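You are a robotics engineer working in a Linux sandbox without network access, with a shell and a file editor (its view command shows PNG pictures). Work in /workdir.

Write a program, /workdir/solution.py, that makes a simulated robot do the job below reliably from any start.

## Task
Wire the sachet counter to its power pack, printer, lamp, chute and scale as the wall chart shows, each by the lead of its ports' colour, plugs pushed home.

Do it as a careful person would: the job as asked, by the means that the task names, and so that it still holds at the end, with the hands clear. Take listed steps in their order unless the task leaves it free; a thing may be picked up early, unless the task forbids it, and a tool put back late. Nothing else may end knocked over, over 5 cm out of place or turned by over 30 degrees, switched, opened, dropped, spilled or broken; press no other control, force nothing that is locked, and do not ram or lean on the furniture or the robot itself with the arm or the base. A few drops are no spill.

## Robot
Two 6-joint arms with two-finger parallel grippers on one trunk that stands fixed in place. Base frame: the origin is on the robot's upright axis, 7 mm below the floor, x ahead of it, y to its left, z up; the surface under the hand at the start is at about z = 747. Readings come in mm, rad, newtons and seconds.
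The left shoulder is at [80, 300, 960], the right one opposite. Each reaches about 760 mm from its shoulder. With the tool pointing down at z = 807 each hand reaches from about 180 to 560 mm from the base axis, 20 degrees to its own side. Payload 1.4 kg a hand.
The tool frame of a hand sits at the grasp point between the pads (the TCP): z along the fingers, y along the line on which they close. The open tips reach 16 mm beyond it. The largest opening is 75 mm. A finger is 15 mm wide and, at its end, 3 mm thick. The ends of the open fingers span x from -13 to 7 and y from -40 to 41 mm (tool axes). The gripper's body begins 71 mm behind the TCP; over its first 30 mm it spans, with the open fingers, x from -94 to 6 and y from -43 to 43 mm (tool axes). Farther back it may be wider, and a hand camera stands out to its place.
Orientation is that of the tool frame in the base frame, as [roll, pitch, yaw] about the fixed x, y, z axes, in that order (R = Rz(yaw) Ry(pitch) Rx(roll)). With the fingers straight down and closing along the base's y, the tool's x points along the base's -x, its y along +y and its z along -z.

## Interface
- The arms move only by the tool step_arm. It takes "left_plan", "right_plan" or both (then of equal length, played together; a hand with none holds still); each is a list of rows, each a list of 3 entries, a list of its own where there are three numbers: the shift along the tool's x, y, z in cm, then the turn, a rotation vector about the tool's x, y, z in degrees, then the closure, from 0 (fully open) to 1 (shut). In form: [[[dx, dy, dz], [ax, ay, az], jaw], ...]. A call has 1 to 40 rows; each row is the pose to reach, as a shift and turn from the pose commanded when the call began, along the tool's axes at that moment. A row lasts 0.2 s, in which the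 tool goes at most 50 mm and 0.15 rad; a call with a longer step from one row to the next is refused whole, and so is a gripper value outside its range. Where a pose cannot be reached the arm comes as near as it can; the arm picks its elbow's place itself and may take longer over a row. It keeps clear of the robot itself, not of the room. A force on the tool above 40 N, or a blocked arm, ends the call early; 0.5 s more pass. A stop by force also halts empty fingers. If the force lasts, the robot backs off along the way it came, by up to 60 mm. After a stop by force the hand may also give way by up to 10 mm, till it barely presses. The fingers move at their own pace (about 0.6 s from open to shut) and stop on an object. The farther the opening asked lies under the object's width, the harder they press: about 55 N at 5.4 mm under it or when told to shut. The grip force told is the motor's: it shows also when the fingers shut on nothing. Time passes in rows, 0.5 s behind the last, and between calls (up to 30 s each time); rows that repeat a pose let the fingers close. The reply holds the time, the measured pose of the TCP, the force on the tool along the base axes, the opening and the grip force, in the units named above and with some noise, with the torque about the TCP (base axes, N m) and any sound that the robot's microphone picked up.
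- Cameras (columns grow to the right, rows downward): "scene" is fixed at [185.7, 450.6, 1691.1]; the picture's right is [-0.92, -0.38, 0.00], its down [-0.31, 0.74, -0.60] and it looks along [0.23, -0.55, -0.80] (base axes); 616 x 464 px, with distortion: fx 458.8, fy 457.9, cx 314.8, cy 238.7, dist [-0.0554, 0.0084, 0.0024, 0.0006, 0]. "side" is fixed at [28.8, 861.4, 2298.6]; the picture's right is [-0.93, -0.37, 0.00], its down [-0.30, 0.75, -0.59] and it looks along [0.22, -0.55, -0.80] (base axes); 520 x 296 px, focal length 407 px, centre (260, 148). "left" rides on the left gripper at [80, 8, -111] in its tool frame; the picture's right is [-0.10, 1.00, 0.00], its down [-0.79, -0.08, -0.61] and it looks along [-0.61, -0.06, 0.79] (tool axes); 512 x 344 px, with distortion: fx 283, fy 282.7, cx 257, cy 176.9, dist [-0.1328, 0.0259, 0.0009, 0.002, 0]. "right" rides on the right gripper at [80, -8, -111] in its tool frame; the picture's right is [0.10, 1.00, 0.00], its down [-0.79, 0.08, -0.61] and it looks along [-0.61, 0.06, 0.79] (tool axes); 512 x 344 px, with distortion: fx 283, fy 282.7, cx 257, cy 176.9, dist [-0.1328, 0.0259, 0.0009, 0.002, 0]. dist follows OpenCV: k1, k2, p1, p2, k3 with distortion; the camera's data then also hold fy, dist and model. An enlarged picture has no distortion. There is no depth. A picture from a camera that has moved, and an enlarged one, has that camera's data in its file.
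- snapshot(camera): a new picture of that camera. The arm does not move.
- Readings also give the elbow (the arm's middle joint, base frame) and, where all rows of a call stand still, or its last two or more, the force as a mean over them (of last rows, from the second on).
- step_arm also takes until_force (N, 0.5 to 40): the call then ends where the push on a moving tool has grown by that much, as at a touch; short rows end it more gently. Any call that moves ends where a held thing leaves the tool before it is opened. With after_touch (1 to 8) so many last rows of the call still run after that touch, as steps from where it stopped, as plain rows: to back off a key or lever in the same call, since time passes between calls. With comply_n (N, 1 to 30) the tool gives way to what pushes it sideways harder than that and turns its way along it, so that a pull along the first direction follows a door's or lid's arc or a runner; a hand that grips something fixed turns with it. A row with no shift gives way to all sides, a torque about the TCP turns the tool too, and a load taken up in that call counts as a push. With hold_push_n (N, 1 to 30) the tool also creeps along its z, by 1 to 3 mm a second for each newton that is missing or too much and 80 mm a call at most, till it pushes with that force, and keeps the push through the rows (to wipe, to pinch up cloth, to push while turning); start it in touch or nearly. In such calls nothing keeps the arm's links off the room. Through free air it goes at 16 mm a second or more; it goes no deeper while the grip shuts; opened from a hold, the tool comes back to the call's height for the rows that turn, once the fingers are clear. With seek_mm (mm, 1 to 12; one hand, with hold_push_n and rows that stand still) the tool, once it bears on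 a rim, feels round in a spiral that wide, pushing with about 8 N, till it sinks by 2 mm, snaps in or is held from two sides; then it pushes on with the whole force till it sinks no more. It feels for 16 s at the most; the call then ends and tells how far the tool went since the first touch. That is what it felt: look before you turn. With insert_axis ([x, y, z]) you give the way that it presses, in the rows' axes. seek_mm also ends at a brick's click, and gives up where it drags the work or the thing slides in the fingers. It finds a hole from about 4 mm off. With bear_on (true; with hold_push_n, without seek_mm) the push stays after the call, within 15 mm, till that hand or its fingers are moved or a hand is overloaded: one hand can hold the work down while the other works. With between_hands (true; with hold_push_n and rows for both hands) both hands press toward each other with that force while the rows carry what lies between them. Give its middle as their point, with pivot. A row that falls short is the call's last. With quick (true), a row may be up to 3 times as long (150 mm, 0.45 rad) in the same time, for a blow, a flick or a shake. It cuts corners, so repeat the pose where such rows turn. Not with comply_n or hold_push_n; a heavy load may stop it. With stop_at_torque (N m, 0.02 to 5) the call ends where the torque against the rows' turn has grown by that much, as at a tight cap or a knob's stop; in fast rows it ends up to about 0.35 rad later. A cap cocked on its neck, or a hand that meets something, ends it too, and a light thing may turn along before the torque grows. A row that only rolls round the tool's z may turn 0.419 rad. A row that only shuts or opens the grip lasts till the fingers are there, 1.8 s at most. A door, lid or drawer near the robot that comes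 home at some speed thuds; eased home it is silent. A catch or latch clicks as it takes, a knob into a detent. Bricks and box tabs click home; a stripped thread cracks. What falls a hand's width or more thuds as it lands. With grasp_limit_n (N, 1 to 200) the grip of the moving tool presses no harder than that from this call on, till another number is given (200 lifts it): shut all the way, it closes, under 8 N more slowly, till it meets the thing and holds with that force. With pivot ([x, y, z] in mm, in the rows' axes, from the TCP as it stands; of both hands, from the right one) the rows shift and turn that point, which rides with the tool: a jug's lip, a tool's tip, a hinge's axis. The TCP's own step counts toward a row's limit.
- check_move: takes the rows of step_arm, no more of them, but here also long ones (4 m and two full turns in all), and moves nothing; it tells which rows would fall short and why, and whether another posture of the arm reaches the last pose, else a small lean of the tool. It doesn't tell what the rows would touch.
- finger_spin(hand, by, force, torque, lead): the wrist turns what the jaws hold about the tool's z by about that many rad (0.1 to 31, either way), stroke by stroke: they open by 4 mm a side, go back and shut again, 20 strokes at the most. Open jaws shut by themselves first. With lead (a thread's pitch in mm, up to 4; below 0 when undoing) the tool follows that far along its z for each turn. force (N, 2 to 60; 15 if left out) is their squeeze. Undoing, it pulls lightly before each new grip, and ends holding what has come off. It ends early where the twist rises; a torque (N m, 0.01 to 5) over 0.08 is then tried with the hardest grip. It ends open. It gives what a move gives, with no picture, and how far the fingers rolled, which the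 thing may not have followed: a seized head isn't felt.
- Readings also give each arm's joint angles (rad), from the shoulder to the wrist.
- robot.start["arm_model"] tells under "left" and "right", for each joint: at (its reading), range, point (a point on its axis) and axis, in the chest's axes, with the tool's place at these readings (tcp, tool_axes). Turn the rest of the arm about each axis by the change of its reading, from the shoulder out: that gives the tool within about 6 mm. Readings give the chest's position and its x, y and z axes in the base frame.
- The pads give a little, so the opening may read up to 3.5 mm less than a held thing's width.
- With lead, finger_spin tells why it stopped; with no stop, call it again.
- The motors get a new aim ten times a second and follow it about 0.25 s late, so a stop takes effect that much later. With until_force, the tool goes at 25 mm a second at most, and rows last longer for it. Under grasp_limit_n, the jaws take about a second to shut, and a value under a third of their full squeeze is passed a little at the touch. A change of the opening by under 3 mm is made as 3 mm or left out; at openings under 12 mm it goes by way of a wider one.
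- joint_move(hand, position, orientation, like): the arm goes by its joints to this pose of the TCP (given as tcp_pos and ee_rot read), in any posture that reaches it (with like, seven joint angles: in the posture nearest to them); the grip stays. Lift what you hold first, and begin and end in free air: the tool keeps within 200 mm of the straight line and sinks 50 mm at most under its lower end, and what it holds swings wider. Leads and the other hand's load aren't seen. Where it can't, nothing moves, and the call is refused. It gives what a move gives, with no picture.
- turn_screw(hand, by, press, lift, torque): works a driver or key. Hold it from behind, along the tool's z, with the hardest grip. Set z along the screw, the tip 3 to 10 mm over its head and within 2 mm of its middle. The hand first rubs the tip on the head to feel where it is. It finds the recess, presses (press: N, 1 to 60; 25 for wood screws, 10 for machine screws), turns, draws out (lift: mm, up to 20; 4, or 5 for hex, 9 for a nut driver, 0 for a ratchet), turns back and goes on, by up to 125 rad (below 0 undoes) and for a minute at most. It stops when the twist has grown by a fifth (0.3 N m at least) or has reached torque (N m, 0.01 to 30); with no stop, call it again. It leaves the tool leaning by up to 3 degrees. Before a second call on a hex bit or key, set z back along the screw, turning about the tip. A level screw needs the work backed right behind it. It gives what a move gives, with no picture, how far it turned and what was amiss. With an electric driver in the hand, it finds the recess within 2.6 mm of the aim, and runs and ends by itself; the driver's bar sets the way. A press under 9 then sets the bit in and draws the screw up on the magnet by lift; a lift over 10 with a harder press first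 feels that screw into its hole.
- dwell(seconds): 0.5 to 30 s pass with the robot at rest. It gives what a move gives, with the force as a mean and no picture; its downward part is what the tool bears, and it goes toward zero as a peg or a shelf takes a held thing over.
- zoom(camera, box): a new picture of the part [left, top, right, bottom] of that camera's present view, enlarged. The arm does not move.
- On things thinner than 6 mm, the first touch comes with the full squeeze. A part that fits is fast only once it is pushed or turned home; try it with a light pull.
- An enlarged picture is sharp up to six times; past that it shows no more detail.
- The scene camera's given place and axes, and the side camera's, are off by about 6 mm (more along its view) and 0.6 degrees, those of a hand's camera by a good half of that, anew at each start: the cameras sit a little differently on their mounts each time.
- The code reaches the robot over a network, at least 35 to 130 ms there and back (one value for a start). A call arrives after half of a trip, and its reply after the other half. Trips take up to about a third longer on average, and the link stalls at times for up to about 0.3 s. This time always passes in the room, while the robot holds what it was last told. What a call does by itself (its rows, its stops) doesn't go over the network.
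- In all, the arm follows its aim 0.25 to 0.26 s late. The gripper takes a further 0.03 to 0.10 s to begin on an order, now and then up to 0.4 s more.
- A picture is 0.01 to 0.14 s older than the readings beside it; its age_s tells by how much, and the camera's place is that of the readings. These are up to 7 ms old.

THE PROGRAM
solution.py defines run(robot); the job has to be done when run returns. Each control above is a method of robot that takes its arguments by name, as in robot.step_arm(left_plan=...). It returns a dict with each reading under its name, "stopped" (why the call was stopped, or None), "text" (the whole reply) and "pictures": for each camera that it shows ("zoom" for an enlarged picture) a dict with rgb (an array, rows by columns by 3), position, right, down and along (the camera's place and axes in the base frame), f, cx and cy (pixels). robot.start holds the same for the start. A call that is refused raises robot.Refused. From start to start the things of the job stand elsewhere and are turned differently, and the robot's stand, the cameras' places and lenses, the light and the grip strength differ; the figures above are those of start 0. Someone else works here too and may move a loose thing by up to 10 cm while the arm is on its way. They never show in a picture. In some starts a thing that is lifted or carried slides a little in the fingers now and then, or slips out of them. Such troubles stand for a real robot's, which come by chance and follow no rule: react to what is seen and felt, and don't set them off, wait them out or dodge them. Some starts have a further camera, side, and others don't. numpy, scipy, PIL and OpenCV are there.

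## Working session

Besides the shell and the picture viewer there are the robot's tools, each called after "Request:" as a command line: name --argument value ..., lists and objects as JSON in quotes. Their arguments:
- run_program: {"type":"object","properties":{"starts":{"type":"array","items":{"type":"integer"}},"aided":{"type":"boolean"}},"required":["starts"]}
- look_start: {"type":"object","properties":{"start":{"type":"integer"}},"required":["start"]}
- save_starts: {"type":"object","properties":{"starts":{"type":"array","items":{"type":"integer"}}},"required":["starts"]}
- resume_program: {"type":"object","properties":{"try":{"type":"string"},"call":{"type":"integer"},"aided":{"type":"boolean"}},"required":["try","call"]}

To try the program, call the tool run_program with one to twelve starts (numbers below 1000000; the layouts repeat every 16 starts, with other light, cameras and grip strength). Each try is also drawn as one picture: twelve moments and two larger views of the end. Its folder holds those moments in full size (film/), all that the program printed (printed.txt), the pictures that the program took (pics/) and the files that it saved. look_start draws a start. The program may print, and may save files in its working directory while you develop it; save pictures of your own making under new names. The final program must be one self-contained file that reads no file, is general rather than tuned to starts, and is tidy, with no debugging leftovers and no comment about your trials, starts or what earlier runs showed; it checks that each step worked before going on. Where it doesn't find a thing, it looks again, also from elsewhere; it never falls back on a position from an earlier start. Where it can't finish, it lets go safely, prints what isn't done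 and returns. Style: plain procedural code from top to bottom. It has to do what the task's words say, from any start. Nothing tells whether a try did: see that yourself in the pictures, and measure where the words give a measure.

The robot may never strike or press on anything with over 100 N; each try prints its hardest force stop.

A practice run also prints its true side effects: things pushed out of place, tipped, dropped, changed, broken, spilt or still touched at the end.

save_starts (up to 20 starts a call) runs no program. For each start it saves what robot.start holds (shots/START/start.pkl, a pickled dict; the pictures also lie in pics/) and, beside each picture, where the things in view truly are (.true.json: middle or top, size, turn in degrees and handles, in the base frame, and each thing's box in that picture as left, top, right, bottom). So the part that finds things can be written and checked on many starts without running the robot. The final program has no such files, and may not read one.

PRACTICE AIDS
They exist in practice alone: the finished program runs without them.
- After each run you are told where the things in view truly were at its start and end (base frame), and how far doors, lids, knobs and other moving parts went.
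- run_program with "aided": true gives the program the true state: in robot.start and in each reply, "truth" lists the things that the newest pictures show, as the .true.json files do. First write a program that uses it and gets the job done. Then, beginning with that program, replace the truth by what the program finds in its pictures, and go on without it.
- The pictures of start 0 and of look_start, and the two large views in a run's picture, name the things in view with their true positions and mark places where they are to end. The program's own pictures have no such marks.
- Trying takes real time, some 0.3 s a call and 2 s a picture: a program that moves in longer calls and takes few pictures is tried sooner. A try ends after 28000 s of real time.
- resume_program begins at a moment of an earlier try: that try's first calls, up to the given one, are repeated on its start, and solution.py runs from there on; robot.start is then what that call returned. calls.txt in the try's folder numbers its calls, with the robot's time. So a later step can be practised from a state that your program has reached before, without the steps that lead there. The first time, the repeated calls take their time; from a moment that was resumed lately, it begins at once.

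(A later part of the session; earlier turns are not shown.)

```bash
cd /workdir && wc -l src/*.py && cat src/c_plan.py
```

```text
   349 src/a_base.py
   347 src/b_cal.py
   157 src/c_plan.py
   253 src/d_see.py
    79 src/dev.py
    52 src/e1.py
    48 src/e2.py
    33 src/e3.py
    20 src/e4.py
    88 src/e5.py
    34 src/e6.py
     8 src/e7.py
    69 src/e8.py
    67 src/e9.py
   332 src/e_grip.py
   358 src/f_plan.py
    33 src/kin0.py
    87 src/mot0.py
    90 src/vis0.py
     6 src/x1.py
  2510 total
# ---------------------------------------------------------------- moving about

def hand_points(hand, opening):
    """Balls (x, y, z, radius) in the tool frame that outline the hand, its camera and its wrist."""
    balls = [[x, s * (opening / 2 + thick), z, 0] for z, front, thick in FINGER for x in (front, 6.5) for s in (-1, 1)]
    balls += [[x, y, z, 0] for x in (-94, 6.5) for y in (-44, 44) for z in (-70, -100)]
    return np.array(balls + [[87, 8 * SIDE[hand], -120, 18], [*WRIST, 36]])


def arm_balls(hand, q, opening):
    """The middles, in the base frame, and the radii of balls that outline the hand and the wrist's motors."""
    balls, T = hand_points(hand, opening), forward(hand, q)
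    link = turn("z", -SIDE[hand] * q[0]) @ turn("y", q[1] + q[2] + q[3])
    motors = apply(T, WRIST) + np.array([[-62, 0, 0], [0, 0, -WRIST_LINK]]) @ link.T
    return np.concatenate([apply(T, balls[:, :3]), motors]), np.append(balls[:, 3], [36, 42])


def to_trunk(points, radius):
    shelf = np.maximum(points[:, 0] - TRUNK_FRONT, np.abs(points[:, 2] - TRUNK_MIDDLE) - TRUNK_HALF)
    shoulder = np.maximum(np.hypot(points[:, 0] - 60, np.abs(points[:, 1]) - 300) - 46, points[:, 2] - 1000)
    return (np.minimum(shelf, shoulder) - radius).min()


def clearance(hand, q, opening):
    """The least distance of the hand and wrist from the room and from the trunk, which the robot avoids by its readings."""
    points, radius = arm_balls(hand, q + S["cal"][HAND_AT[hand]:][:6], opening)
    x, y, z = apply(inv(bench_in_base(S["cal"])), points).T
    ports = [port_place(port)[1] for port in S["found"]]
    room = min((np.maximum(-x, z - 220) - radius).min(), to_trunk(points, radius), to_trunk(*arm_balls(hand, q, opening)) - 5)
    room = min(room, (z - TABLE - radius)[radius > 0].min())
    if len(ports) == 10:
        weights = np.max([WEIGHTS[0] - x, max(ports) + WEIGHTS[1] - y, z - TABLE - 70], axis=0)
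        room = min(room, (weights - radius).min(), (y - min(ports) + 175 - radius).min())
    return room


def room_at(hand, T, opening):
    """The clearance at a pose, in mm; the room left to the joints' ends counts at 200 mm a radian."""
    q = joints_for(hand, T)
    room = 200 * joint_room(q)
    return room if room < 0 else min(room, clearance(hand, q, opening))


def lowest(hand, T):
    balls = hand_points(hand, 20.0)
    return (apply(T, balls[:, :3])[:, 2] - balls[:, 3]).min()


def distance_to(T, opening, points):
    """How far bench-frame points stay from the fingers, and from the gap between them, at the pose T."""
    x, y, z = apply(inv(T), points).T
    depth, front, thick = np.array(FINGER[::-1]).T
    sides = [x - 6.5, 0.67 * (np.interp(z, depth, front) - x), np.abs(y) - opening / 2 - np.interp(z, depth, thick), z - 16]
    return np.max(sides, axis=0)


def allowed(hand, path):
    """Asks the robot whether the arm would get through these joint aims."""
    rows = rows_for(hand, path[::-1 - len(path) // 40][::-1])
    text = S["robot"].check_move(**{hand + "_plan": rows})["text"]
    dev_check(hand, path, text)  # DEV
    return "fall short" not in text


def find_way(hand, q0, q1, tether):
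    """Rows from q0 to q1 that keep the hand clear, above the plugs and within a cord's reach, or None."""
    start, goal, opening = true_pose(hand, q0), true_pose(hand, q1), max(S["opening"][hand], 17.0)

    def margins(q):
        T = true_pose(hand, q)
        slack = tether[1] - np.linalg.norm(T[:3, 3] - tether[0]) if tether else 0
        return np.array([200 * joint_room(q) - 4, clearance(hand, q, opening) - 15, lowest(hand, T) - 20, slack])

    need = np.minimum(0, np.minimum(margins(q0), margins(q1))) - 2
    swept = between(hand, q0, q1, 22.0, 0.1)
    shares = np.arange(1, len(swept) + 1) / len(swept)
    bows = [0, 0, 0], None, [0, 0, 35], [-35, 0, 0], [-35, 0, 35], [35, 0, 0], [-70, 0, 35], [0, 0, 80], [70, 0, 0], [35, 0, 130]
    for least, bow in itertools.product((need, np.minimum(need, [0, -12, 0, 0])), bows):
        path = swept
        if bow is not None:
            places = [start[:3, 3] * (1 - t) + goal[:3, 3] * t + np.sin(np.pi * t) * np.array(bow) for t in shares]
            path = [joints_for(hand, pose(true_pose(hand, q)[:3, :3], place)) for q, place in zip(swept, places)]
        if all((margins(q) > least).all() for q in path) and allowed(hand, path):
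            return [q for a, b in zip([q0] + path, path) for q in between(hand, a, b, 35.0, 0.14)]
    return None


def travel(hand, goal, tether=None):
    path = find_way(hand, S["aim"][hand], joints_for(hand, goal), tether)
    if path is None:
        raise Trouble("no clear way for the %s arm" % hand)
    go(hand, path + path[-1:])


def best_pose(hand, poses, need=8):
    """The first of these poses that leaves the arm enough room, or else the roomiest."""
    return max(poses, key=lambda T: min(need, room_at(hand, T, S["opening"][hand])))


def park_joints(hand):
    return inverse(hand, tool(0, 25, [270, 345 * SIDE[hand], 1060]))


def reset_aim(hand):
    """Commands the parked pose outright, since a stop leaves the command at a place that is not told."""
    parked = forward(hand, park_joints(hand))
    take_reply(S["robot"].joint_move(hand=hand, position=list(parked[:3, 3]),
                                     orientation=list(Rotation.from_matrix(parked[:3, :3]).as_euler("xyz"))))
    S["aim"][hand] = park_joints(hand)
    S["stopped"].discard(hand)


def is_parked(hand):
    return np.abs(S["aim"][hand] - park_joints(hand)).max() < 0.05


def park(hand):
    """Takes an arm out of the way. Where no way is found, the robot picks its own."""
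    if not is_parked(hand):
        path = find_way(hand, S["aim"][hand], park_joints(hand), None)
        if path:
            go(hand, path + path[-1:])
    if hand in S["stopped"] or not is_parked(hand):
        reset_aim(hand)


def make_way_for(hand):
    """Parks the other arm, and this one too if it has been stopped."""
    for arm in SIDE:
        if arm != hand or arm in S["stopped"]:
            park(arm)


def get_ready(robot):
    """Draws both arms back from the work and calibrates them."""
    S.clear()
    S.update(robot=robot, reply=robot.start, found=list(range(5)), doubt=np.diag(PRIOR ** 2), cal=np.zeros(len(PRIOR)),
             plugged=[], snapped={}, suspect=[], snaps=0, surveys=0, idle=0, tried=[], sighted=[], stopped=set(),
             edge=np.array([0, 0, np.inf]), slack=dict.fromkeys(SIDE, 0.0), opening=dict.fromkeys(SIDE, OPEN))
    S["cal"][PORT_Y:PORT_Y + 5] = PORT_PITCH * np.arange(2, -3, -1)
    S["lens"] = {hand: robot.start["pictures"][hand] for hand in SIDE}
    S["given mount"] = {hand: inv(read_pose(hand)) @ given_camera(S["lens"][hand]) for hand in SIDE}
    S["trail"] = {hand: 0.85 * np.array([FRICTION, FRICTION]) for hand in SIDE}
    S["mount"], S["on edge"] = dict(S["given mount"]), set()
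    S["aim"] = {hand: read_joints(hand) for hand in SIDE}
    for hand in SIDE:
        start = read_pose(hand)
        back = inverse(hand, shifted(start, x=min(0, 290 - start[0, 3]), z=np.clip(980 - start[2, 3], -10, 80)))
        play(hand, between(hand, S["aim"][hand], back) + between(hand, back, park_joints(hand)))
        reset_aim(hand)
    for hand in SIDE:
        calibrate_mount(hand)
        calibrate_arm(hand)
        park(hand)
    dev_print("cal", S["cal"][:14], np.degrees(S["cal"][14:24]), np.degrees(S["cal"][24:]))  # DEV
```

```bash
cd /workdir && cat src/f_plan.py
```

```text
# ---------------------------------------------------------------- choosing the next move

def survey(first):
    """Pictures of the whole table, from both hands in turn and from other places each time."""
    views = []
    for hand in sorted(SIDE, key=lambda hand: hand != first):
        make_way_for(hand)
        y = 200 * SIDE[hand] - 10 + 35 * np.sin(2.4 * S["surveys"])
        near = [tool(0, pitch, [x, y, 195]) for pitch in (-12, 0, 15) for x in range(-280, -150, 10)]
        near = [T for T in near if apply(bench_in_base(S["cal"]) @ T, camera_mount(hand)[:3, 3])[0] > TRUNK_FRONT + 10]
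        far = [tool(0, pitch, [-160, y, 195]) for pitch in (0, 10, 20)]
        for poses in (far, near) if hand == first else (near, far):
            travel(hand, best_pose(hand, poses))
            if S["opening"][hand] and set_fingers(hand, 0.0) > EMPTY:
                raise Trouble("a lead hangs in the %s hand" % hand)
            views += [look(hand, box) for box in ((0, 0, 300, 202), (212, 0, 512, 202))]
    S["surveys"] += 1
    return views


def on_table(places):
    return np.c_[places, np.full(len(places), TABLE + 5)]


def loose_ends(colour, layers, clouds):
    """The ends of a lead that are still to be plugged in. Adds the lead's hidden parts to its cloud."""
    ports = sorted((port for port in range(10) if COLOURS[port % 5] == colour), key=lambda port: port_place(port)[1])
    free = [port for port in ports if port not in S["plugged"]]
    if not free or len(clouds[colour]) < 30:
        return []
    seen = [next((near for near in S["sighted"] if np.linalg.norm(near[:2, 3] - plug[:2, 3]) < 10), plug)
            for plug in find_plugs(layers, clouds, colour)[:4]]
    middle, readings = clouds[colour][len(clouds[colour]) // 2, :2], []
    for plugs in itertools.combinations(seen, min(len(seen), len(free))):
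        known = [plug[:2, 3] for plug in plugs] + [cord_start(port)[:2] for port in ports if port not in free]
        readings.append((list(plugs), trace(clouds[colour], *(known or [trace(clouds[colour], middle)[-1]]))))
    plugs, line = max(readings, key=lambda reading: min(STEP * len(reading[1]), 0.7 * LEAD))
    hidden = max(0.0, LEAD - STEP * len(line) - BODY * (2 - len(free))) * len(known[:1])
    lines = [line, line[::-1]] if plugs else [line[::-1], line]
    ends = [{"colour": colour, "plug": plug, "line": line, "hidden": hidden * (plug is None)}
            for plug, line, _ in zip(plugs + [None, None], lines, free)]
    for end, port in zip(sorted(ends, key=lambda end: end["line"][0, 1]), free):
        end["port"] = port
    clouds[colour] = np.concatenate([clouds[colour], on_table(line), *[on_table(apply(plug, solid)[:, :2]) for plug in plugs for solid in plug_solids(colour)]])
    return ends


def inside(places):
    """How far places are from the table's edges."""
    return np.min([to_edge(places), places[..., 0] - MAP_CORNER[0], places[..., 1] - MAP_CORNER[1]], axis=0)


def openness(places):
    """How far places are from the table's edges and from under the robot's trunk."""
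    ahead = apply(bench_in_base(S["cal"]), on_table(places))[:, 0] - TRUNK_FRONT - 30
    return np.min([inside(places), ahead, places[:, 1] - MAP_CORNER[1] - 50], axis=0)


def plan_spots():
    """A grid of places and headings for laying a plug down, and how surely each hand can take it there."""
    grid = np.stack(np.meshgrid(np.arange(-230.0, -35, 20), np.arange(-460.0, 401, 25), np.arange(-180.0, 180, 20), indexing="ij"), -1)
    S["spots"], S["handy"] = grid.reshape(-1, 3), {}
    for hand in SIDE:
        able = [room_at(hand, lying(*spot) @ plugging_grip(), 29.0) > 6 for spot in S["spots"]]
        surely = uniform_filter(np.reshape(able, grid.shape[:3]) * 1.0, 3, mode=["nearest", "nearest", "wrap"]).ravel()
        S["handy"][hand] = NearestNDInterpolator(S["spots"], surely * (1 + np.array(able)) / 2)


def direction(headings):
    return np.c_[np.cos(np.radians(headings)), np.sin(np.radians(headings))]


def dragged(line, held, plugged, shifts, turns):
    """How a lead lies when its point number held is shifted and turned in each of these ways, and once it is let go.

    The lead is a chain of springy links that rubs on the table; points are complex numbers here.
    """
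    nodes, shifts, turns = line @ [1, 1j], shifts @ [[1], [1j]], np.radians(turns)[:, None]
    order, links = np.arange(len(nodes)), np.diff(nodes)
    chain, bends = np.tri(len(nodes), len(links), -1), np.diff(np.eye(len(links) + 2)[2:], axis=0)
    springs = SPRING * bends.T * np.where(order[:-2], 1, 50) @ bends
    friction = np.select([order < 2, order >= len(nodes) - 2], [PLUG_DRAG, 1e4 if plugged else PLUG_DRAG], 1)
    start = np.r_[line[0], np.unwrap(np.angle(links))]
    state, now, speed, lies = start + 0 * turns, nodes + 0 * turns, 0 * turns, {}
    for share in np.arange(1, 29) / 20:
        gripped = np.isin(order - held, (0, 1)) & (share <= 1)
        weight = 1e4 * gripped + friction * (np.abs(order - held) / 36 if share <= 1 else 1) / (speed + 0.6)
        miss = gripped * (now - nodes[held] - share * shifts - (nodes - nodes[held]) * np.exp(1j * share * turns))
        J = np.dstack([np.ones(now.shape), np.full(now.shape, 1j), 1j * chain * np.diff(now)[:, None]])
        weighted = J.conj().transpose(0, 2, 1) * weight[:, None]
        pull = (weighted @ miss[..., None]).real + ((state - SET * start) @ springs)[..., None]
        step = np.linalg.solve((weighted @ J).real + springs, pull)[..., 0]
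        state = state - step / np.maximum(1, np.abs(step[:, 2:]).max(1, keepdims=True) / 0.3)
        after = state[:, :2] @ [[1], [1j]] + np.abs(links) * np.exp(1j * state[:, 2:]) @ chain.T
        now, speed = after, np.abs(after - now)
        lies["held" if share <= 1 else "let go"] = np.dstack([now.real, now.imag])
    return lies["held"], lies["let go"]


def bends_of(lines):
    return wrap(np.diff(bearing(np.diff(lines, axis=-2))))


def hazard(lines, port):
    """What speaks against these lies of a lead: near the table's edge or the devices, out of reach, kinked or curled."""
    bends = bends_of(lines)
    curl = bends.sum(1) * np.sign(port_place(port)[1] - port_place((port + 5) % 10)[1])
    one, other = np.triu_indices(lines.shape[1], 7)
    apart = np.linalg.norm(lines[:, one] - lines[:, other], axis=2).min(1, initial=50)
    return (3 * np.maximum(0, 45 - inside(lines[:, [0, -1]])).sum(1) + np.maximum(0, 25 - inside(lines).min(1))
            + 0.5 * np.maximum(0, 50 - openness(lines[:, -1])) + 0.2 * np.maximum(0, lines[..., 0].max(1) + 40)
            + 0.3 * np.maximum(0, np.abs(bends).max(1) - 25) + 0.2 * np.maximum(0, np.abs(curl - 75) - 125) + 0.8 * (50 - apart))


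def carry(end, behind, thing, places, headings):
    """The cost of carrying a lead to these places, and the spots where its plug then comes to lie.

    Sharp bends stay in the cord and may twist a flat plug onto its edge.
    """
    line, tether, turns = end["line"][::3], tether_of(end["colour"], behind), wrap(headings - heading_of(thing))
    cost = (np.linalg.norm(places - thing[:2, 3], axis=1) / 100) ** 2 + np.abs(turns) * behind / 1000
    if tether:
        cost += 1000 * (np.linalg.norm(places - tether[0][:2], axis=1) > tether[1])
    if len(line) < 5:
        return cost, np.c_[places, headings]
    bent, lines = dragged(line, round((behind - end["hidden"]) / 3 / STEP), bool(tether), places - thing[:2, 3], turns)
    kinks = np.maximum(0, np.abs(bends_of(bent)) - np.maximum(20, np.abs(bends_of(line)))).sum(1)
    cost += kinks * (0.4 if WIDTH[end["colour"]] > 2 * RADIUS else 0.15)
    headings = bearing(lines[:, 0] - lines[:, 1])
    cost += np.maximum(0, hazard(lines, end["port"]) - hazard(line[None], end["port"]) / 2)
    return cost, np.c_[lines[:, 0] + end["hidden"] * direction(headings), headings]


def detour(colour, places):
    """How far places lie to the left or right of both ports of a lead."""
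    right, left = sorted(port_place(port)[1] for port in range(10) if COLOURS[port % 5] == colour)
    return np.maximum(places[:, 1] - left, right - places[:, 1])


def crossings(end, layers, clouds):
    """For each lead that lies over this one, how far behind the plug it does so."""
    along = np.arange(0, max(1, STEP * (len(end["line"]) - 1) - HANG / 2 * len(ports_of(end["colour"]))))
    line = np.array([np.interp(along, STEP * np.arange(len(end["line"])), part) for part in end["line"].T]).T
    shown, over = sample(layers[end["colour"]], line - MAP_CORNER), {}
    for other in COLOURS:
        if other != end["colour"] and len(clouds[other]):
            apart, nearest = cKDTree(clouds[other][:, :2]).query(line)
            hanging = (clouds[other][nearest, 2] > TABLE + 12) | (len(ports_of(other)) == 2)
            under = (apart < 3) & (hanging | (shown < 0.4 * np.median(shown)))
            if under.any():
                over[other] = along[under] + end["hidden"]
    return over


def beyond(start, places, points):
    """How far the straight ways from start to these places go past a cloud of points."""
    first = np.full(90, np.inf)
    for spread in (-3, 0, 3):
        np.minimum.at(first, np.int32((bearing(points - start) + spread) % 360 // 4) % 90, np.linalg.norm(points - start, axis=1))
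    return np.linalg.norm(places - start, axis=1) - first[np.int32(bearing(places - start) % 360 // 4) % 90]


def tangle_cost(end, behind, start, places, clouds):
    """What speaks against carrying a lead that lies under others: it lifts them, or hooks round them."""
    cost = np.zeros(len(places))
    for other, along in end["over"].items():
        finished, points = len(ports_of(other)) == 2, clouds[other][:, :2]
        cost += max(0, 130 - np.abs(along - behind).min()) * (0.1 if finished else 0.2)
        cost += 3 * max(0, 60 - to_edge(points).min()) * (not ports_of(other))
        if along.max() > behind:
            for outside, weight in ((-np.inf, 6), (25, 30), (75, 120)) if finished else ((-np.inf, 35),):
                cost += weight * np.clip(beyond(start, places, points[detour(end["colour"], points) > outside]) / 50, 0, 1)
    return cost


def tried_cost(colour, kind, places):
    earlier = [place for other, done, place in S["tried"] if (other, done) == (colour, kind)]
    return 14 * np.exp(-(cdist(places, np.reshape(earlier, (-1, 2))) / 35) ** 2).sum(1)


def plug_moves(end, clouds):
    """The ways to plug this end in as it lies."""
    colour, plug, goal, moves = end["colour"], end["plug"], cord_start(end["port"])[None, :2], []
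    way = min(60, carry(end, 0, plug, goal, np.zeros(1))[0][0]) + tangle_cost(end, 0, plug[:2, 3], goal, clouds)[0]
    for (rank, hand), skew in itertools.product(enumerate(hands_for(end["port"])), SKEWS):
        grip = plugging_grip(skew)
        free = free_room(colour, plug, 0, grip, clouds)
        room = min(room_at(hand, above(plug @ grip, height), opening_for(colour, 0, grip)) for height in (0, LIFT / 2, LIFT))
        if room > 5 and free > 2.5:
            cost = way + 150 * (end["port"] in S["on edge"]) + 2 * rank + 0.25 * abs(skew) + 0.5 * max(0, 14 - room) + max(0, 7 - free)
            cost += tried_cost(colour, "plug", [plug[:2, 3]])[0]
            moves.append(dict(end, hand=hand, thing=plug, behind=0, grip=grip, skew=skew, target=None, cost=cost))
    return moves


def steep_grips(end, clouds):
    """The ways to take this end from above, by its plug or by its cord: for each hand and turn, the best."""
    colour, line = end["colour"], end["line"]
    things = [(0, end["plug"])] + [(STEP * k + end["hidden"], cord_at(clouds[colour], line[k], bearing(line[k - 2] - line[k + 2])))
                                   for k in range(9, len(line) - 14, 3)]
    for behind, thing in things:
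        if thing is None or openness(thing[None, :2, 3])[0] < (-25 if to_edge(thing[:2, 3]) > 12 else np.inf):
            continue
        opening, best = opening_for(colour, behind), {}
        around = dict(clouds, own=on_table(line[np.abs(STEP * np.arange(len(line)) + end["hidden"] - behind) > 60]))
        for flip, (pitch, roll) in itertools.product((0, 180), TILTS[:4] if end["port"] in S["on edge"] else TILTS):
            along = -10 * np.sin(np.radians(pitch)) * (-1 if flip else 1)
            grip = shifted(grip_pose(pitch, along, roll, flip, CORD if behind else RADIUS, opening), y=roll / (7 if behind else 22))
            free = free_room(colour, thing, behind, grip, around)
            for hand in SIDE if free > 2.5 else []:
                room = min(room_at(hand, above(thing @ grip, height), opening) for height in (0, LIFT))
                cost = 0.1 * abs(pitch) + 0.2 * abs(roll) + 0.5 * max(0, 16 - room) + max(0, 7 - free)
                cost += tried_cost(colour, "take", [thing[:2, 3]])[0]
                if behind:
                    cost += 6 + 0.04 * behind + 0.9 * abs(roll) + 0.8 * max(0, pitch - 20)
                    cost += 0.2 * max(0, behind + HANG + 40 - LEAD) * len(ports_of(colour)) + 60 * (end["port"] in S["on edge"])
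                if room > 4 and cost < best.get((hand, flip), {"cost": np.inf})["cost"]:
                    best[hand, flip] = dict(end, hand=hand, thing=thing, behind=behind, grip=grip, cost=cost)
        if best:
            yield list(best.values())


def spot_costs(end, clouds, spots):
    """How badly each spot suits this end's plug."""
    colour, places, ahead = end["colour"], spots[:, :2], direction(spots[:, 2])
    others = cKDTree(np.concatenate([clouds[other][:, :2] for other in clouds if other != colour]))
    clear = np.min([others.query(places + along * ahead)[0] + bonus for along, bonus in ((-40, 10), (-15, 0), (5, 0), (25, 5))], axis=0)
    cost = 30 * (1 - np.max([S["handy"][hand](spots) for hand in hands_for(end["port"])], axis=0))
    cost += np.maximum(0, 36 - clear) + np.maximum(0, 40 - openness(places)) + np.maximum(0, places[:, 0] + 70)
    for other in COLOURS:
        if len(ports_of(other)) == 2:
            outside = detour(colour, clouds[other])
            cost += 40 * (detour(colour, places) > outside[outside > 75].min(initial=np.inf) - 20)
    return cost + tried_cost(colour, "lay", places) + 0.02 * np.linalg.norm(places - cord_start(end["port"])[:2], axis=1)


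def shift_moves(end, clouds, limit):
    """The ways to lay this end down elsewhere that cost less than limit. A rough guess picks those worth working out."""
    headings, line, suits, moves = S["spots"][:, 2], end["line"], spot_costs(end, clouds, S["spots"]), []
    for grips in steep_grips(end, clouds):
        behind, thing = grips[0]["behind"], grips[0]["thing"]
        tipping = end["port"] in S["on edge"] and not behind
        tip = pose(turn("x", TIP * (-1) ** (S["surveys"] // 2)), [0, 0, 9]) if tipping else np.eye(4)
        places = S["spots"][:, :2] - behind * direction(headings)
        base = 12 + np.maximum(0, 20 - openness(places)) + 1000 * (np.abs(wrap(headings - heading_of(thing))) > 120)
        base += np.maximum(tangle_cost(end, behind, thing[:2, 3], places, clouds),
                           tangle_cost(end, behind, line[0], cord_start(end["port"])[None, :2], clouds))
        to_plug = line[0] - places
        trailing = np.abs(wrap(headings - bearing(to_plug))) + np.maximum(0, behind - end["hidden"] + 30 - np.linalg.norm(to_plug, axis=1))
        rough = base + suits + max(0, behind - 35) * trailing / 400 + 0.08 * np.linalg.norm(places - thing[:2, 3], axis=1)
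        picks = [pick for pick in np.argsort(rough)[:500] if min(move["cost"] for move in grips) + rough[pick] < limit + 25]
        if not picks:
            continue
        cost, landed = carry(end, behind, thing, places[picks], headings[picks])
        cost += base[picks] + spot_costs(end, clouds, landed)
        for move, best in itertools.product(grips, np.argsort(cost)):
            target = lying(*places[picks[best]], headings[picks[best]], CORD if behind else RADIUS) @ tip
            if (move["cost"] + cost[best] < limit
                    and all(room_at(move["hand"], above(target @ move["grip"], height), 29.0) > 12 for height in (0, LIFT))
                    and free_room(end["colour"], target, behind, move["grip"], clouds) > 0):
                limit = move["cost"] + cost[best]
                moves.append(dict(move, target=target, landed=landed[best], tipping=tipping, cost=limit))
    return moves


def next_move(ends, layers, clouds):
    """The best move. Leads on top come first, and those near the devices, as the others will hang over them."""
    best = {"cost": np.inf}
    seated = [apply(seat(port), solid) for port in S["plugged"] for solid in plug_solids(COLOURS[port % 5])[:2]]
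    clouds = dict(clouds, seated=np.concatenate(seated + [np.zeros((0, 3))]))
    for end in ends:
        end["over"], out = crossings(end, layers, clouds), -end["line"][:, 0].mean()
        end["depth"] = 0.7 * out + 0.2 * min(out, 110) + 40 * sum(not ports_of(other) for other in end["over"])
    for end in ends:
        begun = ports_of(end["colour"]) or any(colour == end["colour"] for colour, _, _ in S["tried"][-1:])
        waiting = 80 + end["depth"] - min(other["depth"] for other in ends if not ports_of(other["colour"]) or other is end)
        end["turn"] = (0 if begun else waiting) + 20 * (end["port"] < 5 and not ports_of(end["colour"]))
        end["turn"] += 10 * max(0, sum(colour == end["colour"] for colour, _, _ in S["tried"]) - 36)
    for end in sorted(ends, key=lambda end: end["turn"]):
        moves = plug_moves(end, clouds) if end["plug"] is not None else []
        limit = min([best["cost"] - end["turn"]] + [move["cost"] for move in moves])
        if limit > 12:
            moves += shift_moves(end, clouds, limit)
        dev_print("  end", end["colour"], end["port"], end["line"][0].round(), end["plug"] is not None, round(end["hidden"]), {c: (int(a.min()), int(a.max())) for c, a in end["over"].items()}, round(end["turn"]), [(m["hand"][0], m["behind"], m["target"] is None, round(m["cost"])) for m in moves[-2:]])  # DEV
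        best = min([best] + [dict(move, cost=move["cost"] + end["turn"]) for move in moves], key=lambda move: move["cost"])
    return best if "hand" in best else None


# ---------------------------------------------------------------- the job

def do_next_move():
    """Looks the table over and makes the move that helps most. A try that fails is remembered twice."""
    views = survey(min(SIDE, key=is_parked))
    if "spots" not in S:
        find_edge(views)
        plan_spots()
    layers, clouds = make_map(views)
    ends = [end for colour in COLOURS for end in loose_ends(colour, layers, clouds)]
    move = next_move(ends, layers, clouds)
    dev_move(views, clouds, ends, move)  # DEV
    S["idle"] = 0 if move else S["idle"] + 1
    if move is None:
        raise Trouble("no lead can be taken as it lies")
    make_way_for(move["hand"])
    if move["target"] is None:
        S["tried"] += [(move["colour"], "plug", move["thing"][:2, 3])] * 2
        plug_in(move["hand"], move["port"], take_plug(move))
    else:
        S["tried"] += [(move["colour"], "lay", move["landed"][:2])]
        S["tried"] += [(move["colour"], "take", move["thing"][:2, 3])] * 2
        shift_lead(move)
        if move["tipping"]:
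            S["on edge"].discard(move["port"])
    S["tried"].pop()


def attempt(step, *arguments):
    """Runs a step. If it fails, says why and brings the hands back to a safe state."""
    try:
        return step(*arguments)
    except (Trouble, S["robot"].Refused) as trouble:
        print("Setback:", trouble)
        dev_print("TROUBLE", trouble)  # DEV
        for hand in SIDE:
            let_go(hand)
    return None


def wire_up():
    """Makes moves till all plugs are in or nothing more helps. Then looks at them all, and gives those that are home."""
    for _ in range(MOVES - S["surveys"]):
        while S["suspect"]:
            attempt(check_port, S["suspect"].pop())
        if len(S["plugged"]) == 10 or S["idle"] == 5:
            break
        attempt(do_next_move)
    return [port for port in sorted(S["plugged"], key=lambda port: port_place(port)[1]) if attempt(check_port, port)]


def run(robot):
    home = []
    try:
        get_ready(robot)
        for _ in range(3):
            home = wire_up()
            if len(home) == 10 and not S["suspect"]:
                break
        for hand in SIDE:
            S["opening"][hand] = OPEN
            attempt(park, hand)
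    except (Trouble, robot.Refused) as trouble:
        print("Giving up:", trouble)
    for port in sorted(set(range(10)) - set(home)):
        print("Not done: the %s plug is not seen home in the %s." % (COLOURS[port % 5], DEVICES[port - 5] if port > 4 else "counter"))
    print("%d of 10 plugs are home." % len(home))
    dev_end(home)  # DEV
```

```bash
cd /workdir && cat src/e_grip.py
```

```text
# ---------------------------------------------------------------- taking and laying down

def grip_pose(pitch, along, roll=0, flip=0, radius=RADIUS, opening=0.0):
    """The tool in the frame of a thing that lies on the table, with the open fingers touching the table."""
    lean, tilt = np.radians(pitch), np.radians(roll)
    height = 6.5 * abs(np.sin(lean)) + 16 * np.cos(lean) - radius / np.cos(tilt) + (opening / 2 + 3) * abs(np.tan(tilt))
    return pose(turn("x", tilt), [along, 0, 0]) @ tool(flip, pitch, [0, 0, height])


def plugging_grip(skew=0, pitch=LEAN):
    return pose(turn("z", np.radians(skew)), [-6, 0, 0]) @ grip_pose(pitch, -6.5)


def opening_for(colour, behind=0.0, grip=np.eye(4)):
    """How far the fingers open to take a lead this far behind its plug."""
    return 15.0 if behind else WIDTH[colour] + 12 + 18 * abs(grip[0, 1])


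def above(T, height=LIFT):
    """A pose over T; a hand that leans aside draws back along that lean."""
    aside = T[:3, 1] * T[2, 1]
    return shifted(T, -height * aside[0], -height * aside[1], height)


def ports_of(colour):
    """The ports that a lead is plugged into."""
    return [port for port in S["plugged"] if COLOURS[port % 5] == colour]


def tether_of(colour, behind=0.0):
    """Where a lead is already plugged in, and how far from there the hand may carry it."""
    return (cord_start(ports_of(colour)[0]), LEAD - behind - 65) if ports_of(colour) else None


def apart_from(plug, colour, points):
    """The points that do not belong to this plug."""
    x, y, _ = apply(inv(plug), points).T
    return points[box_distance(x - PIN[colour] / 2, y, BODY + PIN[colour] / 2, WIDTH[colour] / 2, 1) > 2]


def free_room(colour, thing, behind, grip, clouds):
    """How far the other leads stay from a grasp. Those that hang in the air are less surely placed."""
    others = np.concatenate([apart_from(thing, colour, clouds[other]) if other in ("black", "white") and not behind else clouds[other]
                             for other in clouds if other != colour])
    doubt = np.clip((others[:, 2] - TABLE - 8) / 2, 0, 5)
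    return (distance_to(thing @ grip, opening_for(colour, behind, grip), others) - doubt).min(initial=50.0)


def sight_plug(hand, colour, guess, spread, reach):
    """Takes a close picture of a plug; gives its pose and the line of sight."""
    view = look_at(hand, guess[:3, 3], reach)
    plug, match = fit_plug(view, colour, guess, spread)
    if match < 0.8:
        plug, match = max((plug, match), fit_plug(view, colour, guess, 2 * np.array(spread)), key=lambda fit: fit[1])
    if match < 0.6:
        raise Trouble("the %s plug is not where it was expected" % colour)
    ray = plug[:3, 3] - view["camera"][:3, 3]
    return plug, ray / np.linalg.norm(ray)


def find_again(move):
    """Looks from close by for the plug or piece of cord that is to be taken. From there, shadows pass for black."""
    hand, colour, thing = move["hand"], move["colour"], move["thing"]
    layers, clouds = make_map([look_at(hand, thing[:3, 3], 70)])
    found = [cord_at(clouds[colour], thing[:2, 3], heading_of(thing))] if move["behind"] else find_plugs(layers, clouds, colour)
    del clouds["black"]
    for now in found:
        if now is not None and np.linalg.norm(gap(now, thing) * [40, 40, 40, 1, 1, 1]) < 22:
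            dev_print("  again", gap(now, thing)[2:5] * [57, 1, 1], free_room(colour, now, move["behind"], move["grip"], clouds))  # DEV
            if free_room(colour, now, move["behind"], move["grip"], clouds) < -2:
                raise Trouble("another lead is in the way of the %s one" % colour)
            return now
    S["sighted"] = [] if move["behind"] else found
    raise Trouble("the %s lead does not lie as it seemed to" % colour)


def check_held(hand, colour, behind=0.0, flat=True):
    """Raises unless the fingers hold a cord, a plug, or, with flat, a plug the right way up."""
    least, most = (WIDTH[colour] - 3.5, WIDTH[colour] + 1) if flat else (2 * RADIUS - 3.5, 2 * WIDTH[colour] - 12)
    if not (EMPTY if behind else least) < S["reply"][hand + "_width"] < (2 * CORD + 1 if behind else most):
        raise Trouble("the fingers do not hold the %s lead" % colour)


def pick_up(move, thing):
    """Lowers the fingers to the table around a thing, shuts and lifts them. Tells how far ahead it sits in them."""
    hand, goal = move["hand"], thing @ move["grip"]
    if room_at(hand, goal, S["opening"][hand]) < 0:
        raise Trouble("no room to take the %s lead" % move["colour"])
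    S["sighted"], aim = [], goal
    settle(hand, above(goal, 16), TIPS, [1.8, 1.8, 4])
    for _ in range(2):
        steer(hand, shifted(aim, z=2), TIPS)
        settle(hand, aim, TIPS, [2, 2, 3], 2)
        press(hand, aim, TIPS, [0, 0, -5.5 - 9 * abs(goal[2, 1]) if move["behind"] else -3.5])
        dev_print("  down", gap(here(hand), goal) * [57, 57, 57, 1, 1, 1])  # DEV
        miss = (apply(here(hand), TIPS) - apply(goal, TIPS))[:2]
        if abs(miss @ goal[:2, 1]) < 2.5 or not move["behind"]:
            break
        aim = shifted(goal, *(-0.7 * miss))
    set_fingers(hand, 0.0)
    if not move["behind"] and 2 * RADIUS - 3.5 < S["reply"][hand + "_width"] < WIDTH[move["colour"]] - 3.5:
        S["on edge"].add(move["port"])
    along = apply(move["grip"] @ inv(here(hand)), thing[:3, 3])[0]
    dev_print("  shut", S["reply"][hand + "_width"], along)  # DEV
    check_held(hand, move["colour"], move["behind"], move["target"] is None)
    glide(hand, above(goal), 14)
    check_held(hand, move["colour"], move["behind"], move["target"] is None)
    return along


def release(hand, place, height=LIFT):
    """Opens the hand and lifts it off a place. A bent cord stays wedged in it until it is wide open."""
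    opening = max(S["opening"][hand], min(S["reply"][hand + "_width"] + 13, 30))
    set_fingers(hand, opening)
    for rise in (min(18, height), height):
        q = joints_for(hand, best_pose(hand, [shifted(above(place, rise), x=x) for x in (0, -rise / 3, rise / 3)], 4))
        play(hand, between(hand, S["aim"][hand], q, 15.0))
        S["opening"][hand] = max(opening, min(opening + 2 * clearance(hand, q, opening) - 6, 60))


def shift_lead(move):
    """Takes a plug, or the cord behind it, from above and lays it where it is easier to get at."""
    hand, colour, grip = move["hand"], move["colour"], move["grip"]
    S["opening"][hand] = opening_for(colour, move["behind"])
    travel(hand, above(move["thing"] @ grip))
    pick_up(move, find_again(move))
    goal = shifted(move["target"] @ grip, z=2 + 6 * abs(grip[2, 1]) + 10 * (hand in S["stopped"]))
    travel(hand, above(goal), tether_of(colour, move["behind"]))
    glide(hand, above(goal, 10), 14)
    settle(hand, goal, TIPS, [8, 8, 3], 2)
    dev_print("  laid", gap(here(hand), goal) * [57, 57, 57, 1, 1, 1], S["reply"][hand + "_width"])  # DEV
    release(hand, goal)


# ---------------------------------------------------------------- plugging in

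def sight_port(hand, port, plug):
    """Where this hand finds the port's seat, judged by the plates around it. plug hides a part of them."""
    view = look_at(hand, port_place(port), 70)
    solids = [apply(seat(other), solid) for other in S["plugged"] for solid in plug_solids(COLOURS[other % 5])[:2]]
    solids += [apply(plug, solid) for solid in plug_solids(COLOURS[port % 5])]
    view["free"] *= 1 - cover(view, view["camera"], solids, 1.5)
    arm = np.eye(6)
    arm[3:, :3] = np.cross(np.eye(3), port_place(port) - view["camera"][:3, 3]).T
    prior, camera = arm.T @ np.diag(np.array([0.008, 0.008, 0.008, 3, 2, 2]) ** -2.0) @ arm, view["camera"]
    for blur in (3, 2, 2, 1, 1, 0, 0):
        plates = {other: match_plate(view, camera, port_place(other), COLOURS[other % 5], blur) for other in range(10)}
        plates = {other: plate for other, plate in plates.items()
                  if plate and plate["quality"] > (0.25 if blur else 0.6) and (other % 5 or blur < 3)}
        share = {other: 1.0 if other == port else 0.2 for other in plates}
        H = prior + sum(share[other] * plate["H"] for other, plate in plates.items())
        b = sum(share[other] * plate["b"] for other, plate in plates.items()) - prior @ gap(camera, view["camera"])
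        camera = nudge(camera, np.linalg.solve(H, b))
    dev_print("  port", port, gap(view["camera"] @ inv(camera) @ seat(port), seat(port))[3:], {k: round(p["quality"], 2) for k, p in plates.items()})  # DEV
    return view["camera"] @ inv(camera) @ seat(port)


def least_lean(T):
    """How far the hand has to lean back from the pose T for its knuckle to stay off the counter."""
    x, _, z = apply(T, KNUCKLE)
    return (x + 1) / z


def leaned(T, tip, lean):
    R = turn("y", -max(lean, least_lean(T)))
    return T @ pose(R, tip - R @ tip)


def push_home(hand, home, tip, pin):
    """Pushes a plug that touches its port, harder and harder while it goes in, till it snaps home. One that binds is rocked.

    Then it eases off, and tells how far the plug is short of its seat.
    """
    def short():
        return apply(home, tip)[0] - apply(here(hand), tip)[0]

    strained = 0
    for force, lean in PUSHES:
        if force > 13 and short() > pin - 2.5 or force > 21 and short() > 5.5 or short() < -8:
            break
        if force > 21:
            press_harder(hand, force)
        else:
            press(hand, shifted(leaned(home, tip, lean), x=min(5 - short(), 2)), tip, [force, 0, 0], 4)
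            strained = force
        dev_print("  push", force, apply(here(hand), tip) - apply(home, tip) + [pin, 0, 0], turn("z", -S["cal"][0]) @ S["reply"][hand + "_wrist_force"], gap(here(hand), home)[:3] * 57)  # DEV
        if S["snaps"] or S["reply"]["stopped"] or S["reply"][hand + "_width"] < 2 * RADIUS - 3.5:
            break
    rest = shifted(home, *(apply(here(hand), tip) - apply(home, tip)))
    if S["reply"]["stopped"]:
        strained = 0
    if hand not in S["stopped"]:
        press(hand, rest, tip, [1, 0, 0], 1)
    while hand in S["stopped"] and felt_push(hand) > 3 and strained > -15:
        strained -= np.clip(felt_push(hand) / 2, 2, 8)
        press(hand, shifted(rest, x=5 * min(strained, 0)), tip, [max(strained, 0), 0, 0], 1)
        dev_print("  ease", strained, felt_push(hand), apply(here(hand), tip) - apply(home, tip) + [pin, 0, 0], gap(here(hand), home)[:3] * 57)  # DEV
    return short()


def leave_port(hand, port):
    S["plugged"] = sorted({*S["plugged"], port})
    if S["snaps"]:
        S["snapped"][port] = OUT_AFTER_SNAP
    set_fingers(hand, opening_for(COLOURS[port % 5]))
    glide(hand, shifted(here(hand), x=-25, z=45), 14)


def take_plug(move):
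    """Takes a plug from behind, after two close looks from different sides. Gives it in the tool frame."""
    hand, colour = move["hand"], move["colour"]
    S["opening"][hand] = opening_for(colour, 0, move["grip"])
    travel(hand, best_pose(hand, [above(move["thing"] @ plugging_grip(move["skew"], pitch), 65) for pitch in (15, 25, 35, LEAN)]))
    first, steep = sight_plug(hand, colour, find_again(move), [0.1, 2, 4, 4, 1.5, 0.1], 30)
    move["grip"] = inv(first) @ best_pose(hand, [first @ plugging_grip(move["skew"] + more) for more in (0, 6, -6, 12, -12)], 6)
    S["opening"][hand] = opening_for(colour, 0, move["grip"])
    travel(hand, above(first @ move["grip"], 26))
    plug, flat = sight_plug(hand, colour, first, [3, 3, 1.5, 0.1, 2, 3.5], 26)
    along = np.linalg.lstsq(np.c_[flat, steep], first[:3, 3] - plug[:3, 3], rcond=None)[0][0]
    ahead = pick_up(move, pose(turn("z", np.radians(heading_of(plug))), plug[:3, 3] + flat * np.clip(along, -7, 7)))
    return inv(plugging_grip()) @ pose(np.eye(3), [ahead, 0, 0])


def plug_in(hand, port, held):
    """Carries the held plug to its port, lines it up by sight and pushes it in.

    A push that misses the hole tells by touch how far ahead the plug sits in the fingers.
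    """
    colour, grip = COLOURS[port % 5], plugging_grip()
    before = best_pose(hand, [shifted(seat(port) @ inv(held), x=x) for x in (-55, -45, -35, -25)])
    away = min(PIN[colour] + 20, seat(port)[0, 3] - (before @ held)[0, 3])
    travel(hand, shifted(before, z=24), tether_of(colour))
    glide(hand, shifted(seat(port) @ inv(held), x=-away, z=-2), 10)
    for _ in range(5):
        check_held(hand, colour)
        plug, _ = sight_plug(hand, colour, here(hand) @ held, [1.5, 3, 0.8, 1, 0.5, 1.5], 19)
        held = inv(here(hand)) @ plug
        dev_print("  held", gap(grip @ held, np.eye(4)) * [57, 57, 57, 1, 1, 1], S["reply"][hand + "_width"])  # DEV
        home, tip = sight_port(hand, port, plug) @ inv(held), apply(held, [BODY + PIN[colour], 0, 0])
        if least_lean(home) > 0.12 or np.abs(gap(grip @ held, np.eye(4))[:3]).max() > 0.2:
            raise Trouble("the %s plug sits askew in the fingers" % colour)
        dev_print("  lean", max(0, least_lean(home)) * 57, apply(home, KNUCKLE)[0])  # DEV
        home = leaned(home, tip, 0)
        S["snaps"] = 0
        settle(hand, shifted(home, x=-PIN[colour] - 3), tip, [2, 0.9, 0.9])
        steer(hand, shifted(home, x=-PIN[colour] + 2), tip)
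        dev_print("  touch", apply(here(hand), tip) - apply(home, tip) + [PIN[colour], 0, 0])  # DEV
        check_held(hand, colour)
        short = push_home(hand, home, tip, PIN[colour])
        if short < 5 or S["snaps"]:
            leave_port(hand, port)
            return S["snaps"] or check_port(port)
        if hand in S["stopped"]:
            break
        for pull in (4, 8, 12, 16):
            if apply(here(hand), tip)[0] > apply(home, tip)[0] - PIN[colour] + 2.5:
                press(hand, shifted(home, x=-PIN[colour]), tip, [-pull, 0, 0], 4)
                dev_print("  pull", pull, apply(here(hand), tip) - apply(home, tip) + [PIN[colour], 0, 0])  # DEV
        if apply(here(hand), tip)[0] > apply(home, tip)[0] - PIN[colour] + 2.5:
            push_home(hand, home, tip, PIN[colour])
            leave_port(hand, port)
            return check_port(port)
        glide(hand, shifted(home, x=-away), 7)
        held = held @ pose(np.eye(3), [0.8 * np.clip(short - PIN[colour], -2.5, 6), 0, 0])
    raise Trouble("the %s plug does not go in" % colour)


def hands_for(port):
    """The hands that can plug into this port, the nearer one first."""
    home = seat(port) @ plugging_grip()
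    able = [hand for hand in SIDE if joint_room(joints_for(hand, home)) > 0.15 and room_at(hand, shifted(home, x=-30), 17.0) > 5]
    return sorted(able, key=lambda hand: abs(joints_for(hand, home)[0]))


def sight_seated(hand, port):
    """Looks at a port from above. Gives its seat and how far the plug stands out of it, or None without a plug."""
    y = port_place(port)[1]
    S["opening"][hand] = opening_for(COLOURS[port % 5])
    travel(hand, best_pose(hand, [tool(0, pitch, [x, y, 70]) for pitch, x in ((0, -108), (12, -95), (25, -80), (LEAN, -60))]))
    home = sight_port(hand, port, seat(port))
    view = look_at(hand, home[:3, 3], 32)
    fits = [fit_plug(view, COLOURS[port % 5], shifted(home, x=-out), [0.5, 1, 1, 1.2, 0.4, 0.3]) for out in (0, 3, 6, 9)]
    plug, match = max(fits, key=lambda fit: fit[1])
    dev_print("seated", port, home[0, 3] - plug[0, 3], [round(fit[1], 2) for fit in fits])  # DEV
    return home, home[0, 3] - plug[0, 3] if match > 0.6 else None


def push_again(hand, port, home, out):
    """Grips a plug that stands out of its port and pushes it home."""
    colour, grip = COLOURS[port % 5], shifted(plugging_grip(), x=-2)
    travel(hand, shifted(home @ grip, x=-out - 20, z=35))
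    settle(hand, shifted(home @ grip, x=-out - 4, z=16), TIPS, [2, 1.5, 3])
    settle(hand, shifted(home @ grip, x=-out), TIPS, [2, 1.2, 1.5])
    set_fingers(hand, 0.0)
    check_held(hand, colour)
    S["snaps"] = 0
    push_home(hand, home @ grip, apply(inv(grip), [BODY + PIN[colour], 0, 0]), PIN[colour])
    leave_port(hand, port)


def check_port(port):
    """Makes sure that a plug is home: heard to snap, and seen at its seat. Forgets it if it has come out."""
    def is_home():
        return out is not None and port in S["snapped"] and out < S["snapped"][port]

    hand = hands_for(port)[0]
    make_way_for(hand)
    home, out = sight_seated(hand, port)
    if out is not None and not is_home():
        push_again(hand, port, home, out)
        home, out = sight_seated(hand, port)
    if out is None:
        S["plugged"].remove(port)
        S["snapped"].pop(port, None)
    return is_home()


def let_go(hand):
    """After a mishap: puts down what the hand holds, opens it and draws it back."""
    if is_parked(hand):
        return
    now, width = here(hand), S["reply"][hand + "_width"]
    x, _, z = apply(now, TIPS)
    stops = [now]
    if S["opening"][hand] == 0 and width > EMPTY and z > TABLE + 15 and x < -2 * BODY - 2:
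        lower = [shifted(now, x=min(0, -75 - x), z=share * (TABLE + 6 - z)) for share in (0, 0.25, 0.5, 0.75, 1)]
        stops += itertools.takewhile(lambda T: room_at(hand, T, width) > 0, lower)
    for T in stops:
        play(hand, between(hand, S["aim"][hand], joints_for(hand, T), 8.0))
    release(hand, stops[-1], np.clip(40 - lowest(hand, stops[-1]), 10, 75))
```

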